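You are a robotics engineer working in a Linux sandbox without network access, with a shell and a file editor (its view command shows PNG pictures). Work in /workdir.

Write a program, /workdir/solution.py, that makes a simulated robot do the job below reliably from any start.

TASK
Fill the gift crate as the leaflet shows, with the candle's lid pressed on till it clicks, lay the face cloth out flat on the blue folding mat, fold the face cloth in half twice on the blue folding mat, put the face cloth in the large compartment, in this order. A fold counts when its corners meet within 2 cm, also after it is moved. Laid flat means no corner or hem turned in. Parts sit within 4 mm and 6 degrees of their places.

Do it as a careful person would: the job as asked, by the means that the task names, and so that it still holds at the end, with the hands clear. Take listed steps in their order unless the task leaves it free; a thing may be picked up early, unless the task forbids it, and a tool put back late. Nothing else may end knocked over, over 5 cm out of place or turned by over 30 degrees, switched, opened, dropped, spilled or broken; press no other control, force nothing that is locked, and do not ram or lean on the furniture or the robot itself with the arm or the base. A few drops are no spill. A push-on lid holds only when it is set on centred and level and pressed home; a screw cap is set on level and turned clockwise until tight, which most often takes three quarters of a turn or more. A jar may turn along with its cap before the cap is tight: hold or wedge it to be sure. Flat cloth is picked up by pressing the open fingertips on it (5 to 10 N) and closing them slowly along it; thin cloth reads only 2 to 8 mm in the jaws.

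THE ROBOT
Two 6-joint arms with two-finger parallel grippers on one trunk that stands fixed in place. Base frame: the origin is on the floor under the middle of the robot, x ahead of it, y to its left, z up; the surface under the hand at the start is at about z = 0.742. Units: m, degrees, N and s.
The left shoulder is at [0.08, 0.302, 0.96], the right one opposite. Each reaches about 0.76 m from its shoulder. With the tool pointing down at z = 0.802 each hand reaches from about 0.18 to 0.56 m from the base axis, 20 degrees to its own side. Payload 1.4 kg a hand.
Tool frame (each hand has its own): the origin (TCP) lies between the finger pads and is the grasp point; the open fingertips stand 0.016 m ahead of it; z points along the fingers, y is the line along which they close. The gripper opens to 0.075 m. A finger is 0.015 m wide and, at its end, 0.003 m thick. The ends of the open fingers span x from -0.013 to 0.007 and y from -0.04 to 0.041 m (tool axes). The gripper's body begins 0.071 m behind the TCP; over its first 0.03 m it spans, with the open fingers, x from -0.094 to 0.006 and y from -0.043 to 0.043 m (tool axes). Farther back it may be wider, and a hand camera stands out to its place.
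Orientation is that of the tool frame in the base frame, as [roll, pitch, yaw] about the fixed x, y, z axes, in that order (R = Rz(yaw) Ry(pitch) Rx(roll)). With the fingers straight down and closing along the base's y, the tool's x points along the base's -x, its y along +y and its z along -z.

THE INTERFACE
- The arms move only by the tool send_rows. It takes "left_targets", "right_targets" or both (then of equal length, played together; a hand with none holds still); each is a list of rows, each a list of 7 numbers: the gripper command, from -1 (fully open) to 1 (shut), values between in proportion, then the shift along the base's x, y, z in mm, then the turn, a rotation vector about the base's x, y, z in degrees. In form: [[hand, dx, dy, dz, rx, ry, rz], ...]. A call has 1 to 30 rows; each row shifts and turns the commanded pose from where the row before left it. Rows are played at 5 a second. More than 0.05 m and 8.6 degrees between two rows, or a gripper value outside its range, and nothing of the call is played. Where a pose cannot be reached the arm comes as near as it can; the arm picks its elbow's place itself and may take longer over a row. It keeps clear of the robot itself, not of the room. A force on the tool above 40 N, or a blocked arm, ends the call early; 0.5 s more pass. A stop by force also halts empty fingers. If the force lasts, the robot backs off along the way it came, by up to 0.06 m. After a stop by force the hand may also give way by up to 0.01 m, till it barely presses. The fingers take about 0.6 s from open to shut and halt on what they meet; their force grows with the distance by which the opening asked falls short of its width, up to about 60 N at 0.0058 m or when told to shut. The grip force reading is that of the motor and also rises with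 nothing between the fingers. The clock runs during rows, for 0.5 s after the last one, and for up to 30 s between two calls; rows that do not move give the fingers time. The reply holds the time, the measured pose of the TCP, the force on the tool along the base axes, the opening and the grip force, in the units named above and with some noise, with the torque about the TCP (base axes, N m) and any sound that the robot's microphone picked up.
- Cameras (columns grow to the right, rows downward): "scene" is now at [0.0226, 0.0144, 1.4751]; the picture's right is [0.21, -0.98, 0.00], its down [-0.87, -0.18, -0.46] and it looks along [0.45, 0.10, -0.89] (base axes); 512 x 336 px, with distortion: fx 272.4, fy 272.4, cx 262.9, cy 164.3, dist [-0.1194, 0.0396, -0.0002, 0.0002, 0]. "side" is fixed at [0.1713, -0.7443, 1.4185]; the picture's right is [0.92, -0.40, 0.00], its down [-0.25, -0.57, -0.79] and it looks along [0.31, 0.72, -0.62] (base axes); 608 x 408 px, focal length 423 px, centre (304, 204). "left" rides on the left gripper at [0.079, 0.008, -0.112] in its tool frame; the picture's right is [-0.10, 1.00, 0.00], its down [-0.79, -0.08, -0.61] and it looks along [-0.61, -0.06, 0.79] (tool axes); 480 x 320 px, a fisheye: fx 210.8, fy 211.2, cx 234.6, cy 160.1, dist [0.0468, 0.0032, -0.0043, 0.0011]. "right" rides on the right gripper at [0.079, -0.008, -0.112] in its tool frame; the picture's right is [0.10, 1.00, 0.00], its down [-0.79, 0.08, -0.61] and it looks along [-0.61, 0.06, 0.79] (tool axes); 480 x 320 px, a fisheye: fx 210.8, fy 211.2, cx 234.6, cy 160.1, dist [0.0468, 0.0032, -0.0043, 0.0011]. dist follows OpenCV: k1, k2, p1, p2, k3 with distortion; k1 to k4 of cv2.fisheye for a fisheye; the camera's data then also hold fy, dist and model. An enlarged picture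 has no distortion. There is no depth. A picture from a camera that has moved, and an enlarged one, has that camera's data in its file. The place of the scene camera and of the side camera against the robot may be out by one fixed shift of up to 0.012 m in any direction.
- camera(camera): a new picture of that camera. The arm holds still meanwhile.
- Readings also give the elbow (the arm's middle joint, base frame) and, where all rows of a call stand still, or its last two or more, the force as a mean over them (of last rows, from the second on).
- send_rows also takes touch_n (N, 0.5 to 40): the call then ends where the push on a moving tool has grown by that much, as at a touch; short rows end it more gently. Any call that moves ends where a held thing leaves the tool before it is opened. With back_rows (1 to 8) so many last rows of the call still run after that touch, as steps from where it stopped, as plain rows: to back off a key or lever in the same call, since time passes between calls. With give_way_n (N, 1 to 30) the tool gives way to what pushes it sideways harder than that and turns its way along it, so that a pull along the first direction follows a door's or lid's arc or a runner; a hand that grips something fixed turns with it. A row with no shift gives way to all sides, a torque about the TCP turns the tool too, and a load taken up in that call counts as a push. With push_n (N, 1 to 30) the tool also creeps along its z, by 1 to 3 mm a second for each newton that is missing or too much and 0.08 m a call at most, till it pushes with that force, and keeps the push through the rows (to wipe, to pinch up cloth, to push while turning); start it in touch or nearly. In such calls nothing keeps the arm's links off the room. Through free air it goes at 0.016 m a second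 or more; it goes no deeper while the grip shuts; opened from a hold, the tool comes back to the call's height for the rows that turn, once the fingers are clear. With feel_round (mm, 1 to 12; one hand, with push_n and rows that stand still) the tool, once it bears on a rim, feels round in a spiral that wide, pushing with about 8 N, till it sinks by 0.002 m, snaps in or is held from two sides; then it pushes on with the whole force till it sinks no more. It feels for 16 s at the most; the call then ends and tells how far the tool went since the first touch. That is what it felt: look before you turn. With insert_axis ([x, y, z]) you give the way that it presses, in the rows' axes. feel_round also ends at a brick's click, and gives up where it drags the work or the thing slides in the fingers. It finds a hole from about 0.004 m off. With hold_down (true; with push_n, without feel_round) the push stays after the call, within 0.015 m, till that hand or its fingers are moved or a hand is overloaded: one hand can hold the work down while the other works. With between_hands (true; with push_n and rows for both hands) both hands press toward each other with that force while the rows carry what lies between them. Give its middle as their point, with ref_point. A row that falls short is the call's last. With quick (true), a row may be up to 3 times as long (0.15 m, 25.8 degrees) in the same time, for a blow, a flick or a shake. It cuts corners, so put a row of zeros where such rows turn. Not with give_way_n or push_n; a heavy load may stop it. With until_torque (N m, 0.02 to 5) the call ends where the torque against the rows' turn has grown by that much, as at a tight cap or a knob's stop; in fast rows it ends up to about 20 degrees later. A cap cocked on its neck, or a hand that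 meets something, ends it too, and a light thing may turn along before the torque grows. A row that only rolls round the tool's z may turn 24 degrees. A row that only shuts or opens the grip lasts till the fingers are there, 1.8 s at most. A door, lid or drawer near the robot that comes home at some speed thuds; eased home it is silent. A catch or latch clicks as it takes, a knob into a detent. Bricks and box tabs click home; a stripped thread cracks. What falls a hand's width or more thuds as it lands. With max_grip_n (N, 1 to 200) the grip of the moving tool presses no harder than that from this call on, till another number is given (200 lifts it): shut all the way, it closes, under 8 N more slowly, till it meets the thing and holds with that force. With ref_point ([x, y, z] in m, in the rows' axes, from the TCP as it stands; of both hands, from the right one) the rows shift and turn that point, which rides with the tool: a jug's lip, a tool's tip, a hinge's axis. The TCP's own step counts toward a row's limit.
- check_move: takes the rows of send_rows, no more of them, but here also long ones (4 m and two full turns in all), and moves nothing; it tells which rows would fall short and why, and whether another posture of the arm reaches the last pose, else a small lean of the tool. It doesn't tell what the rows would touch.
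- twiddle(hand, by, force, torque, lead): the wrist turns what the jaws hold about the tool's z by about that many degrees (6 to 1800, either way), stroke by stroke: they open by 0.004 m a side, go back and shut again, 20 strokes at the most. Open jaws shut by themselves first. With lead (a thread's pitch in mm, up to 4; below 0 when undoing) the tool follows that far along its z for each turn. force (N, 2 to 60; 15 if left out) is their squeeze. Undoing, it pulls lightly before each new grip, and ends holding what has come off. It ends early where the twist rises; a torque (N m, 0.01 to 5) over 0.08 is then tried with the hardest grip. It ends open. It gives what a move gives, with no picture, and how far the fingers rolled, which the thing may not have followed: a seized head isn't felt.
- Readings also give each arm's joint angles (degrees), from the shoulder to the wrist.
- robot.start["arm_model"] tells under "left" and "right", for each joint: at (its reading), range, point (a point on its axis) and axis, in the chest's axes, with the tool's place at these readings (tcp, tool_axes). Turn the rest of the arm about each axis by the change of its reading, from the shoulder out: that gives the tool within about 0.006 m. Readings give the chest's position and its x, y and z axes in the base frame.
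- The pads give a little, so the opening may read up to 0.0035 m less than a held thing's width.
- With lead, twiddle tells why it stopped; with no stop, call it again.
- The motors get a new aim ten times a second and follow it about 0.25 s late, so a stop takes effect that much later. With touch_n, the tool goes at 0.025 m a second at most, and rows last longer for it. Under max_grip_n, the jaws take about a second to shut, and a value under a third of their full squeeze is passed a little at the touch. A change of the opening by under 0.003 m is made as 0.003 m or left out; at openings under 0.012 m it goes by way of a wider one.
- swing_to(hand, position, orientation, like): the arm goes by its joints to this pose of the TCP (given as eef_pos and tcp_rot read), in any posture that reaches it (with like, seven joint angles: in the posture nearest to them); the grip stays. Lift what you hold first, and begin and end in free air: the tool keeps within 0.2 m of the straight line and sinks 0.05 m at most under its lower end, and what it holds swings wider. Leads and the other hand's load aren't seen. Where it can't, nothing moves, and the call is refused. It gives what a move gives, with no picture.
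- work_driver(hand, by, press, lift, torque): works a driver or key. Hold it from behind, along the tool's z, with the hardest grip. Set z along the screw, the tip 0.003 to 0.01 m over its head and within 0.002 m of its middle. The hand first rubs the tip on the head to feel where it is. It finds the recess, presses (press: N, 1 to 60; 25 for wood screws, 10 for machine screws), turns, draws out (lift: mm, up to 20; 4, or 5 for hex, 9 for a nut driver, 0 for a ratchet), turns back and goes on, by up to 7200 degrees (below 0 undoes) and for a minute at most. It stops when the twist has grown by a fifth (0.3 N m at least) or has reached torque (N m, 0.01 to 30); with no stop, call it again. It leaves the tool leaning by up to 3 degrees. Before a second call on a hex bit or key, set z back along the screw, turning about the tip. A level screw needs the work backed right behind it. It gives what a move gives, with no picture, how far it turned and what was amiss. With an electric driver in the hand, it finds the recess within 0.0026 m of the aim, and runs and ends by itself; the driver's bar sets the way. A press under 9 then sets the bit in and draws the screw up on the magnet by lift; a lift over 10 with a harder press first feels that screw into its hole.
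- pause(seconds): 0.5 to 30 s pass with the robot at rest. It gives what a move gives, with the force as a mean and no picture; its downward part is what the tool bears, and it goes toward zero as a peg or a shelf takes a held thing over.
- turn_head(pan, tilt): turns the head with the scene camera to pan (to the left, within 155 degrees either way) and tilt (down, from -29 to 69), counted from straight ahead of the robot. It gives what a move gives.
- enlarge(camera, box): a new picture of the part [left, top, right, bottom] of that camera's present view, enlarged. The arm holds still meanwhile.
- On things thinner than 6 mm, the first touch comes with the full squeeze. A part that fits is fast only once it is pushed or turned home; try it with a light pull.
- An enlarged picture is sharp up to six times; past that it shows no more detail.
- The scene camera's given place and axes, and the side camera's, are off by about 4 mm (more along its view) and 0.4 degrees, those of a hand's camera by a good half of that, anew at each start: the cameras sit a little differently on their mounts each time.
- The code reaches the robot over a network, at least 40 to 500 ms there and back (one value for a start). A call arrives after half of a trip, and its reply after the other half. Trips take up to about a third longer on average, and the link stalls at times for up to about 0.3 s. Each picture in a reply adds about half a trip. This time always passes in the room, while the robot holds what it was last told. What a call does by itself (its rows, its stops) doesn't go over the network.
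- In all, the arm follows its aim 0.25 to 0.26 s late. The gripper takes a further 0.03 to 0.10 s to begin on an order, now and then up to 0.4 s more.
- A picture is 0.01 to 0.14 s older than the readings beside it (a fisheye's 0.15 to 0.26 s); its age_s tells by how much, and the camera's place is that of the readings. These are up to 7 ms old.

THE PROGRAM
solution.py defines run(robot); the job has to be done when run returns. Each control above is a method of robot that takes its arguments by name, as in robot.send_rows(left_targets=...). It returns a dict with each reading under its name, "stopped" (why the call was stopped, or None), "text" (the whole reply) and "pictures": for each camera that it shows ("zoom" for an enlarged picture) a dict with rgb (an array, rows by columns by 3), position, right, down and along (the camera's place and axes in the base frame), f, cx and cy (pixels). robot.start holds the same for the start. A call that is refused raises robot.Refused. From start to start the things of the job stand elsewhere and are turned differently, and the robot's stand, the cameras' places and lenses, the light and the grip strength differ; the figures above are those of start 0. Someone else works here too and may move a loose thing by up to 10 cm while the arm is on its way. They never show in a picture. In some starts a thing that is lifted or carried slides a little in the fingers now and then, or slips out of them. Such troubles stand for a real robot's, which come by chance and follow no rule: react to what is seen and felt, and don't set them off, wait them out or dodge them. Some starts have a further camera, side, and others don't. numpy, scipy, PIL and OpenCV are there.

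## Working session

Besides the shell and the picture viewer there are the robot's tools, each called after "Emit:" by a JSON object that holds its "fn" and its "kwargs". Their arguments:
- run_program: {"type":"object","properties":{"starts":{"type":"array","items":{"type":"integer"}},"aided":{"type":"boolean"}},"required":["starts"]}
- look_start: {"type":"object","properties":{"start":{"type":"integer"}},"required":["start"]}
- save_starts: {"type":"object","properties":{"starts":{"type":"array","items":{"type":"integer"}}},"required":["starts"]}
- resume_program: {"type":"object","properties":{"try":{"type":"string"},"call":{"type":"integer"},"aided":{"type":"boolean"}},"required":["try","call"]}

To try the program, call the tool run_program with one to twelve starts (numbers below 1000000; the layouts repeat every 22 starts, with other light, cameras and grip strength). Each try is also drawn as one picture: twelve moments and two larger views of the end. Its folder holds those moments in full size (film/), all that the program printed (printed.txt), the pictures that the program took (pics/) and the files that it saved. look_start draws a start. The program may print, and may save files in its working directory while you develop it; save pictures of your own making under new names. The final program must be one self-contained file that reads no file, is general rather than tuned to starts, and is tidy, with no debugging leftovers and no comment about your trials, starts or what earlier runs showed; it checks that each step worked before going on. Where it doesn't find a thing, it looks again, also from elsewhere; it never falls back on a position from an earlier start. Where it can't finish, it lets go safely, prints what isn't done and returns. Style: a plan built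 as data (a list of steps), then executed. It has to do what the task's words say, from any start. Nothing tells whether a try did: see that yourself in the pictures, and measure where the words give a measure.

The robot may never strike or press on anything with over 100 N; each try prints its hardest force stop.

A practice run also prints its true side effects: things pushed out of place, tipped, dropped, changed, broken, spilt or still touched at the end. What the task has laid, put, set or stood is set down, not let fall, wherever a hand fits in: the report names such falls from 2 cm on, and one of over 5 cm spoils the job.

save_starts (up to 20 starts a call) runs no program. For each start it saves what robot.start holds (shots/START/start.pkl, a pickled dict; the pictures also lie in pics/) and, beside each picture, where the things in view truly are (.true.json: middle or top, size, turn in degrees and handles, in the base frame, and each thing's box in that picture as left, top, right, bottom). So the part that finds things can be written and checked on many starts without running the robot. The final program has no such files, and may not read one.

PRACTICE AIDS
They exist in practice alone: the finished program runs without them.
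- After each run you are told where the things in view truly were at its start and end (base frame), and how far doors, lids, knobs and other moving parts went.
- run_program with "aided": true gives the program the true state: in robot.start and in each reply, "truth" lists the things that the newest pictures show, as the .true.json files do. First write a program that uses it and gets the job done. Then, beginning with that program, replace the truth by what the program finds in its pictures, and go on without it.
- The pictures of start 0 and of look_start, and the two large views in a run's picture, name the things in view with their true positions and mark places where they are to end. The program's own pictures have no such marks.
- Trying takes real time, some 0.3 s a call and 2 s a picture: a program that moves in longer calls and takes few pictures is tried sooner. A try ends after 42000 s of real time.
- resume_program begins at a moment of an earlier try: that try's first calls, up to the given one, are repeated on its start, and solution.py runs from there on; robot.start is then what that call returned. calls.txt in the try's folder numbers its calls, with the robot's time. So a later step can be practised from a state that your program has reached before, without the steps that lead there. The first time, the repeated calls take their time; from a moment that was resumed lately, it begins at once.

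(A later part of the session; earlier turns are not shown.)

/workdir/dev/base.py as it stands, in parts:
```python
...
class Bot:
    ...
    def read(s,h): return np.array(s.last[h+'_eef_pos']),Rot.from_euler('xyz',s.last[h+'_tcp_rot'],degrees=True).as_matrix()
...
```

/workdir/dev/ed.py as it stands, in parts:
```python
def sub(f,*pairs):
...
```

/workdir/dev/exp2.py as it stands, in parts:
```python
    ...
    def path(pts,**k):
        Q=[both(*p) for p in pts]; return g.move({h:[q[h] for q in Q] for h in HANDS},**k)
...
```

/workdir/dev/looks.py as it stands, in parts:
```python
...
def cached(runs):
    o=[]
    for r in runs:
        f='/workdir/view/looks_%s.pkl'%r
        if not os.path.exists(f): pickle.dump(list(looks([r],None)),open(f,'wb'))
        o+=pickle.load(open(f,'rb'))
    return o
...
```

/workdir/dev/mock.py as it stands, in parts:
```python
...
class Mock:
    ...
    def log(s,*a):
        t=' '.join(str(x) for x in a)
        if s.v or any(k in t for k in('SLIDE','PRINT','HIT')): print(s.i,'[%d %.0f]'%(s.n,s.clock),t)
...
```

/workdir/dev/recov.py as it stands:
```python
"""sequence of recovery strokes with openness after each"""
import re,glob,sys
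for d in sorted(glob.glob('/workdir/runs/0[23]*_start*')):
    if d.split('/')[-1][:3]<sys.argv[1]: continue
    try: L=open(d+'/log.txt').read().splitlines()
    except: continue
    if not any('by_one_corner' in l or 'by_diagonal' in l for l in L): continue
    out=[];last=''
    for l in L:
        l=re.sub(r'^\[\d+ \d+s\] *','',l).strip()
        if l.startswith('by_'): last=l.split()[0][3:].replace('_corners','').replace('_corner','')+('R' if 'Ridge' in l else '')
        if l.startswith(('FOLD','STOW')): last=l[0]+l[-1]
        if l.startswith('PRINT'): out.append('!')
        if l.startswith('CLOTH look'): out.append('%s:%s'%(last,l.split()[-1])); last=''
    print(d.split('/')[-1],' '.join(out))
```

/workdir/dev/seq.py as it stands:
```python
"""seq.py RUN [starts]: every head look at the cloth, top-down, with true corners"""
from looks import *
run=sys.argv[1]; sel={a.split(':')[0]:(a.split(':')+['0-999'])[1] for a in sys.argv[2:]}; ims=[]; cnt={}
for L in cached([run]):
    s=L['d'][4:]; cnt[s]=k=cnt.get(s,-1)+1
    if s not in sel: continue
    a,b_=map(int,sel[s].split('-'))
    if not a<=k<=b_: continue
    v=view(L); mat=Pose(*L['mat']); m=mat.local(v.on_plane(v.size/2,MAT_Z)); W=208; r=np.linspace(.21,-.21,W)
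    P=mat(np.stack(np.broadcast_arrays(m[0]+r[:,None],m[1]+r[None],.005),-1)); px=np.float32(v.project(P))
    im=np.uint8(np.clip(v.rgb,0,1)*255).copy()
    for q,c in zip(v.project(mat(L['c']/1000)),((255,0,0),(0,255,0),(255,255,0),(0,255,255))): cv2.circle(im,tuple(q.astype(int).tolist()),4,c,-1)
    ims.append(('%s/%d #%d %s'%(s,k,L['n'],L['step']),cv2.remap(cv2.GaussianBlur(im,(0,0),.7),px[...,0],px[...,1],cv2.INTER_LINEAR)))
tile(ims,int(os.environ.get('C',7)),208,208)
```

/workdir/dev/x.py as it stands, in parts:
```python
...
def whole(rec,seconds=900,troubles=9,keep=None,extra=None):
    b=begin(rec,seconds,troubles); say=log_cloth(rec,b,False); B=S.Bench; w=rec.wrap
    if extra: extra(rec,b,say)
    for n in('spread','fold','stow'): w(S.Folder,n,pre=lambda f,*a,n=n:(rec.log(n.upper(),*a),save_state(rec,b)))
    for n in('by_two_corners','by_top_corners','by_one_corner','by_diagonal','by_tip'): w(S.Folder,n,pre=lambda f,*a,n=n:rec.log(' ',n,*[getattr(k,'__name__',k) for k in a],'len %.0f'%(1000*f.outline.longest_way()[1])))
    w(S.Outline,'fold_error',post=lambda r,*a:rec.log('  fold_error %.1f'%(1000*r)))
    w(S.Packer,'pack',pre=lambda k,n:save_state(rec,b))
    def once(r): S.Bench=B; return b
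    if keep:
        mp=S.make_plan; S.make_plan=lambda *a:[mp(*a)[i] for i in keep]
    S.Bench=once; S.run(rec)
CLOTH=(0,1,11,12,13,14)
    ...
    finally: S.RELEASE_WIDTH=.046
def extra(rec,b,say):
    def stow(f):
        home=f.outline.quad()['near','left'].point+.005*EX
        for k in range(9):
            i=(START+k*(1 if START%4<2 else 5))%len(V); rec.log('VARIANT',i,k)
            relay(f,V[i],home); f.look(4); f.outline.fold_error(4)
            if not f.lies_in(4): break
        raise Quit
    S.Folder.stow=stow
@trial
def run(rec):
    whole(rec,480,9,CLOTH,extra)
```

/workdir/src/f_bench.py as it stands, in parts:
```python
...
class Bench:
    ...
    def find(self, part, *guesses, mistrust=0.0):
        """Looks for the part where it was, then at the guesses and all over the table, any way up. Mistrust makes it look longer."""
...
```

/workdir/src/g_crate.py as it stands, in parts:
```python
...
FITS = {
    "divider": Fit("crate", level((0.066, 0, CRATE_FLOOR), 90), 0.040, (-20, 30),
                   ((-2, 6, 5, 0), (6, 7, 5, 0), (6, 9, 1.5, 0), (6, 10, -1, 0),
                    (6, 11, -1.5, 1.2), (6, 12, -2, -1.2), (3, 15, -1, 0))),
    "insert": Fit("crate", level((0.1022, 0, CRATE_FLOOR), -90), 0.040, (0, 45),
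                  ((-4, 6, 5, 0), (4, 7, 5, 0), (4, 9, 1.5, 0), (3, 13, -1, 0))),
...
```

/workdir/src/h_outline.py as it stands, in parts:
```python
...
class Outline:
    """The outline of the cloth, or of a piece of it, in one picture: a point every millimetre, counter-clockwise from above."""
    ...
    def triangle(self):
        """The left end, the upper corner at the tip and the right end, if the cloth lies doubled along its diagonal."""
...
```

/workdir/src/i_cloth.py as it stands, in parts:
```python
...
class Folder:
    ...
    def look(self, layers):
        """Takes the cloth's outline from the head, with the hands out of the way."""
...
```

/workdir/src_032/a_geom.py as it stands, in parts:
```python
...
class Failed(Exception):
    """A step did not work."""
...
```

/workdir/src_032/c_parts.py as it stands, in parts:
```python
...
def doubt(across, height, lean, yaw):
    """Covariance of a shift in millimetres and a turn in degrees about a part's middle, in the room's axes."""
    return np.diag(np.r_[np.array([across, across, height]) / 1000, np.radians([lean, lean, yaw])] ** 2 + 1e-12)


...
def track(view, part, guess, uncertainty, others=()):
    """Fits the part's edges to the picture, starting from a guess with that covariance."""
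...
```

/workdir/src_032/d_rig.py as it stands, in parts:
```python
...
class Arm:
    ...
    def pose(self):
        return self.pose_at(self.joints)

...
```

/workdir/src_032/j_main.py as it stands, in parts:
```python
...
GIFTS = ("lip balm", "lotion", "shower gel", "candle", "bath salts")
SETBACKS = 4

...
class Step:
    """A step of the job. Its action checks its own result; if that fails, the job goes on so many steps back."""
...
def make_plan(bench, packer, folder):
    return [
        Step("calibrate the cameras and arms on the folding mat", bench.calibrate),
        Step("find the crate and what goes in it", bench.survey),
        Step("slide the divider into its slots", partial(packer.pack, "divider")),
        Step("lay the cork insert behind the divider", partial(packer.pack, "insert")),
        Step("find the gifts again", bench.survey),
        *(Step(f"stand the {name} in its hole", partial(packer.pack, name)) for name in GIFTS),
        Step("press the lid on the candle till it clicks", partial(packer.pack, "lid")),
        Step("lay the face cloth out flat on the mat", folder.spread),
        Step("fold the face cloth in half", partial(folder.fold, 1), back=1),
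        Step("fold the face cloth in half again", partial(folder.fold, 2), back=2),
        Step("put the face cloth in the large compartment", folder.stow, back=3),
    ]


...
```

```bash
cd /workdir && cat >> src/g_crate.py <<'E'

    def confirm(self):
        """Checks that all that was packed still shows in its place."""
        crate, things = self.parts["crate"], self.bench.things()
        self.bench.find(crate)
        view = self.rig.look("scene", crate.pose(crate.hull), 0.035)
        astray = [part.name for part in map(self.parts.get, FITS) if track(view, part, part.pose, doubt(1.5, 1.5, 1, 0), things).quality < 0.33]
        if astray:
            raise Failed("out of place: " + ", ".join(astray))
E
python3 - <<'E'
import sys; sys.path.insert(0,'dev')
from ed import sub
sub('src/j_main.py','''folder.stow, back=3),
''','''folder.stow, back=3),
        Step("make sure that the crate is still filled as the leaflet shows", packer.confirm),
''','SETBACKS = 4','SETBACKS = 6')
s=open('dev/x.py').read()
s=s[:s.index('V=[dict')]+'''def extra(rec,b,say):
    force={'f2':START%3!=0,'st':True}; fe=S.Outline.fold_error; F=S.Folder; fo,st=F.fold,F.stow; now=['']
    def err(o,L):
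        e=fe(o,L)
        if L==4 and force.get(now[0]): force[now[0]]=False; rec.log('  FORCED'); return .05
        return e
    S.Outline.fold_error=err
    F.fold=lambda f,L:(now.__setitem__(0,'f%d'%L),fo(f,L)); F.stow=lambda f:(now.__setitem__(0,'st'),st(f))
@trial
def run(rec):
    whole(rec,620,12,CLOTH,extra)
'''
s=s.replace("'by_diagonal','by_tip')","'by_diagonal','by_tip','by_top_half')")
open('dev/x.py','w').write(s)
E
cat dev/mockc.py | head -70; cd dev; REC=1 python3 mockc.py 0 0 7 13 2>&1 | tail -30 | cut -c1-250
```

```text
"""reach check of the cloth strokes for all layouts"""
from mock import *
def poly(S,P):
    o=S.Outline.__new__(S.Outline); P=np.array([S.at_height(p,.744) for p in P])
    o.points=np.concatenate([np.linspace(a,b,int(S.norm(b-a)*1000),endpoint=False) for a,b in zip(P,np.roll(P,-1,0))]); o.free=np.ones(len(o.points),bool); o.corners=o.find_corners(); o.middle=o.points.mean(0); return o
def desc(S,s):
    def att(T):
        y=T.R[:,1]*np.sign(s.poses[0].R[:,1]@-s.nip.inward); return '%d/%d/%d'%(S.bearing(y),np.degrees(np.arcsin(y[2])),np.degrees(np.arctan2(-T.R[2,0],-T.R[2,2])))
    return '%s %.1f %s>%s'%(s.arm.hand[0],s.cost,att(s.poses[0]),att(s.poses[-1])) if s.cost<np.inf else s.arm.hand[0]+' NO@%d'%(len(s.poses+s.after)-1)
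def dryc(i,shift):
    S=load(); T=layout(i); m=Mock(S,i,0); b=S.Bench(m)
    for a in b.arms.values(): a.errors[9]=shift/1000; a.errors[3]=np.radians(shift/4.4)
    b.mat=mat=S.level(T['blue folding mat']['top']); b.parts['crate'].pose=S.level(mat([-.04*(i==13),-.295,-.002]))
    k=S.Packer(b)
    for n in('divider','insert','lip balm','lotion','shower gel','candle','bath salts','lid'): b.parts[n].pose=k.goal(b.parts[n])
    b.fixtures['leaflet'].pose=S.level(b.mat([.26,0,0]))@S.Pose(R=S.about(S.EY,15))
    f=S.Folder(b); c=np.array(T['face cloth']['own_corners']); c[:,2]=.744; e=S.bearing(c[3]-c[2]); t=time.process_time()
    f.outline=types.SimpleNamespace(middle=np.array(T['face cloth']['centre']),openness=.3,corners=[S.Corner(c[2],S.direction(e+178),0),S.Corner(c[3],S.direction(e-40),0)])
    out=[f.by_two_corners(),f.by_one_corner(S.Nip)]
    r=lambda x0,x1,y0,y1:poly(S,mat([(x0,y0,0),(x1,y0,0),(x1,y1,0),(x0,y1,0)]))
    e=.15*max(0,mat.p[0]-.44); f.outline=r(-.135-e,.141-e,-.138,.138); f.outline.openness=.8; out+=[f.by_two_corners(),f.first_fold()]
    d=out[-1][0].drag[0]-e; print(round(d,3),end=' '); f.outline=r(-.14+d,d,-.139,.139); out.append(f.second_fold())
    f.outline=r(-.14+d,d,0,.139); out.append(f.stowing())
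    if os.environ.get('ST'): out=out[-3:]
    if os.environ.get('REC'):
        out=out[-1:]; S.Outline.top=lambda o:o
        def lay(o,z): o.points[:,2]=z; o.corners=o.find_corners(); f.outline=o
        lay(r(-.144,-.005,-.139,.139),.75); out.append(f.by_top_corners(.05))
        lay(r(-.144,-.005,0,.139),.758); out+=[f.by_top_half(),f.by_one_corner(S.Ridge)]
        lay(r(-.105-.04*(i==13),.035-.04*(i==13),-.365,-.225),.761); out.append(f.by_one_corner(S.Ridge))
        print([(s.nip.edge-mat.p).round(2)[:2].tolist()+[round(float(s.poses[3].p[1]),2)] for o in out[-2:] for s in o])
        y=mat.p[1]/2-.126; f.outline=poly(S,[np.array(p)+(mat.p[0]-.38,0,0) for p in((.33,y,0),(.40,y+.26,0),(.33,y+.385,0),(.26,y+.26,0))]); out.append(f.by_diagonal())
        y=mat.p[1]+.05; lay(poly(S,[np.array(p)+(mat.p[0]-.38,0,0) for p in((.29,y-.195,0),(.485,y,0),(.29,y+.195,0))]),.75); out.append(f.by_tip())
    def gap(s):
        if s.cost==np.inf: return ''
        P=[s.poses[0].raised(.07)]+s.poses+s.after+[s.after[-1].raised(.035)]; P=S.stack([a.toward(c,u) for a,c in zip(P,P[1:]) for u in np.linspace(0,1,15)])
        c,rad,op=S.HAND_BALLS[s.arm.hand]; g=S.gaps_to([p for p in b.parts.values()],P(c+.03*op),rad)[:,c[:,2]<-.025].min(1)
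        Q=P[int(g.argmin())](c+.03*op); k=c[:,2]<-.025; th=min(b.parts.values(),key=lambda t:(t.distance(Q)-rad)[k].min()); ball=c[k][(th.distance(Q)-rad)[k].argmin()]
        return ' [%d@%.1f %s %s %s]'%(1000*g.min(),g.argmin()/15-1,th.name[:6],(ball*1000).round().astype(int).tolist(),desc(S,s)[6:]) if g.min()<.012 else ''
    if os.environ.get('GAP'): print(i,mat.p[:2],' | '.join(', '.join('%s %.1f'%(s.arm.hand[0],s.cost)+gap(s) for s in o or[]) for o in out),'%.0fs'%(time.process_time()-t)); return
    print(i,mat.p[:2],' | '.join(', '.join(desc(S,s) for s in o or[])+(' g%d'%(1000*S.hand_gap(o)) if len(o)==2 and S.feasible(o) else '') for o in out),'%.0fs'%(time.process_time()-t))
if __name__=='__main__':
    for i in map(int,sys.argv[2:]) if sys.argv[2:] else range(22): dryc(i,float(sys.argv[1]))
0.068 [[-0.14, 0.13, 0.36], [-0.1, -0.22, 0.36]]
Traceback (most recent call last):
  File "/workdir/dev/mockc.py", line 43, in <module>
    for i in map(int,sys.argv[2:]) if sys.argv[2:] else range(22): dryc(i,float(sys.argv[1]))
                                                                   ~~~~^^^^^^^^^^^^^^^^^^^^^^
  File "/workdir/dev/mockc.py", line 33, in dryc
    y=mat.p[1]+.05; lay(poly(S,[np.array(p)+(mat.p[0]-.38,0,0) for p in((.29,y-.195,0),(.485,y,0),(.29,y+.195,0))]),.75); out.append(f.by_tip())
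                                                                                                                                     ~~~~~~~~^^
  File "/workdir/src/i_cloth.py", line 294, in by_tip
    triangle = self.outline.triangle()
  File "/workdir/src/h_outline.py", line 114, in triangle
    if length > 1.1 * CLOTH_SIDE and heights.min() > -0.04 and heights.max() > 0.13 and 0.42 < self.openness < 0.64:
                                                                                               ^^^^^^^^^^^^^
AttributeError: 'Outline' object has no attribute 'openness'
```

```bash
cd /workdir/dev && sed -i 's/o.middle=o.points.mean(0); return o/o.middle=o.points.mean(0); o.openness=.5; return o/' mockc.py && REC=1 python3 mockc.py 0 0 7 13 2>&1 | tail -30 | cut -c1-450; cat > t3.py <<'E'
from looks import *
for L in cached(['022','023','024','029','030','031','033']):
    try: o=Outline(view(L),MAT_Z+.002)
    except Failed: continue
    if o.triangle(): print(L['d'],L['n'],end=' | ')
E
python3 t3.py; cd ..; cp -r src src_034; cat solution.py
```

```text
0.068 [[-0.14, 0.13, 0.36], [-0.1, -0.22, 0.36]]
0 [0.38  0.065] r 0.4 141/-14/32>134/0/17 | l 0.8 143/0/10>-125/29/25, r 4.3 177/0/17>160/14/25 g50 | l 1.1 90/0/2>90/14/2 | l 1.7 159/0/10>-154/0/17 | l 1.6 143/0/25>-170/-14/17 | l 0.5 90/-5/10>90/0/2, r 1.2 -99/-5/25>-90/0/2 g215 | l 0.6 6/0/17>55/0/25, r 0.5 -90/-5/2>-45/0/25 g82 26s
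-0.006 [[-0.14, 0.14, 0.31], [-0.1, -0.22, 0.13]]
7 [ 0.48  -0.035] r 0.5 138/-14/25>132/-8/17 | l 4.7 -177/0/17>-160/14/40, r 3.6 -170/0/10>155/14/32 g57 | r 0.4 96/0/25>95/29/25 | l 1.6 144/0/2>-170/-14/25 | r 1.5 132/0/17>170/-14/25 | l 0.3 90/-5/17>90/0/25, r 0.4 -90/-5/17>-90/0/25 g215 | l 0.7 9/0/40>45/0/32, r 0.6 -93/-5/10>-45/0/25 g103 24s
-0.014 [[-0.14, 0.14, 0.29], [-0.15, -0.22, 0.11]]
13 [ 0.53  -0.085] r 0.5 135/-14/25>132/-8/17 | l 5.1 -177/0/17>-150/14/47, r 4.1 -170/0/2>155/0/25 g45 | r 0.3 93/0/25>95/29/25 | l 1.7 144/0/2>-170/-14/32 | r 1.8 129/0/17>170/-14/25 | l 0.5 90/-5/25>90/0/25, r 0.4 -90/-5/25>-90/0/25 g215 | l 1.6 9/0/55>45/0/47, r 0.7 -99/-5/17>-55/0/32 g128 20s
023_291 164 | 023_293 142 | 023_294 130 | 033_413 96 | 033_413 113 | 033_413 130 | 033_413 145 | 033_413 158 | 033_413 171 | 033_413 185 | 033_413 198 | 033_413 242 | import sys; sys.path.insert(0,'/workdir/dev')
from x import run
```

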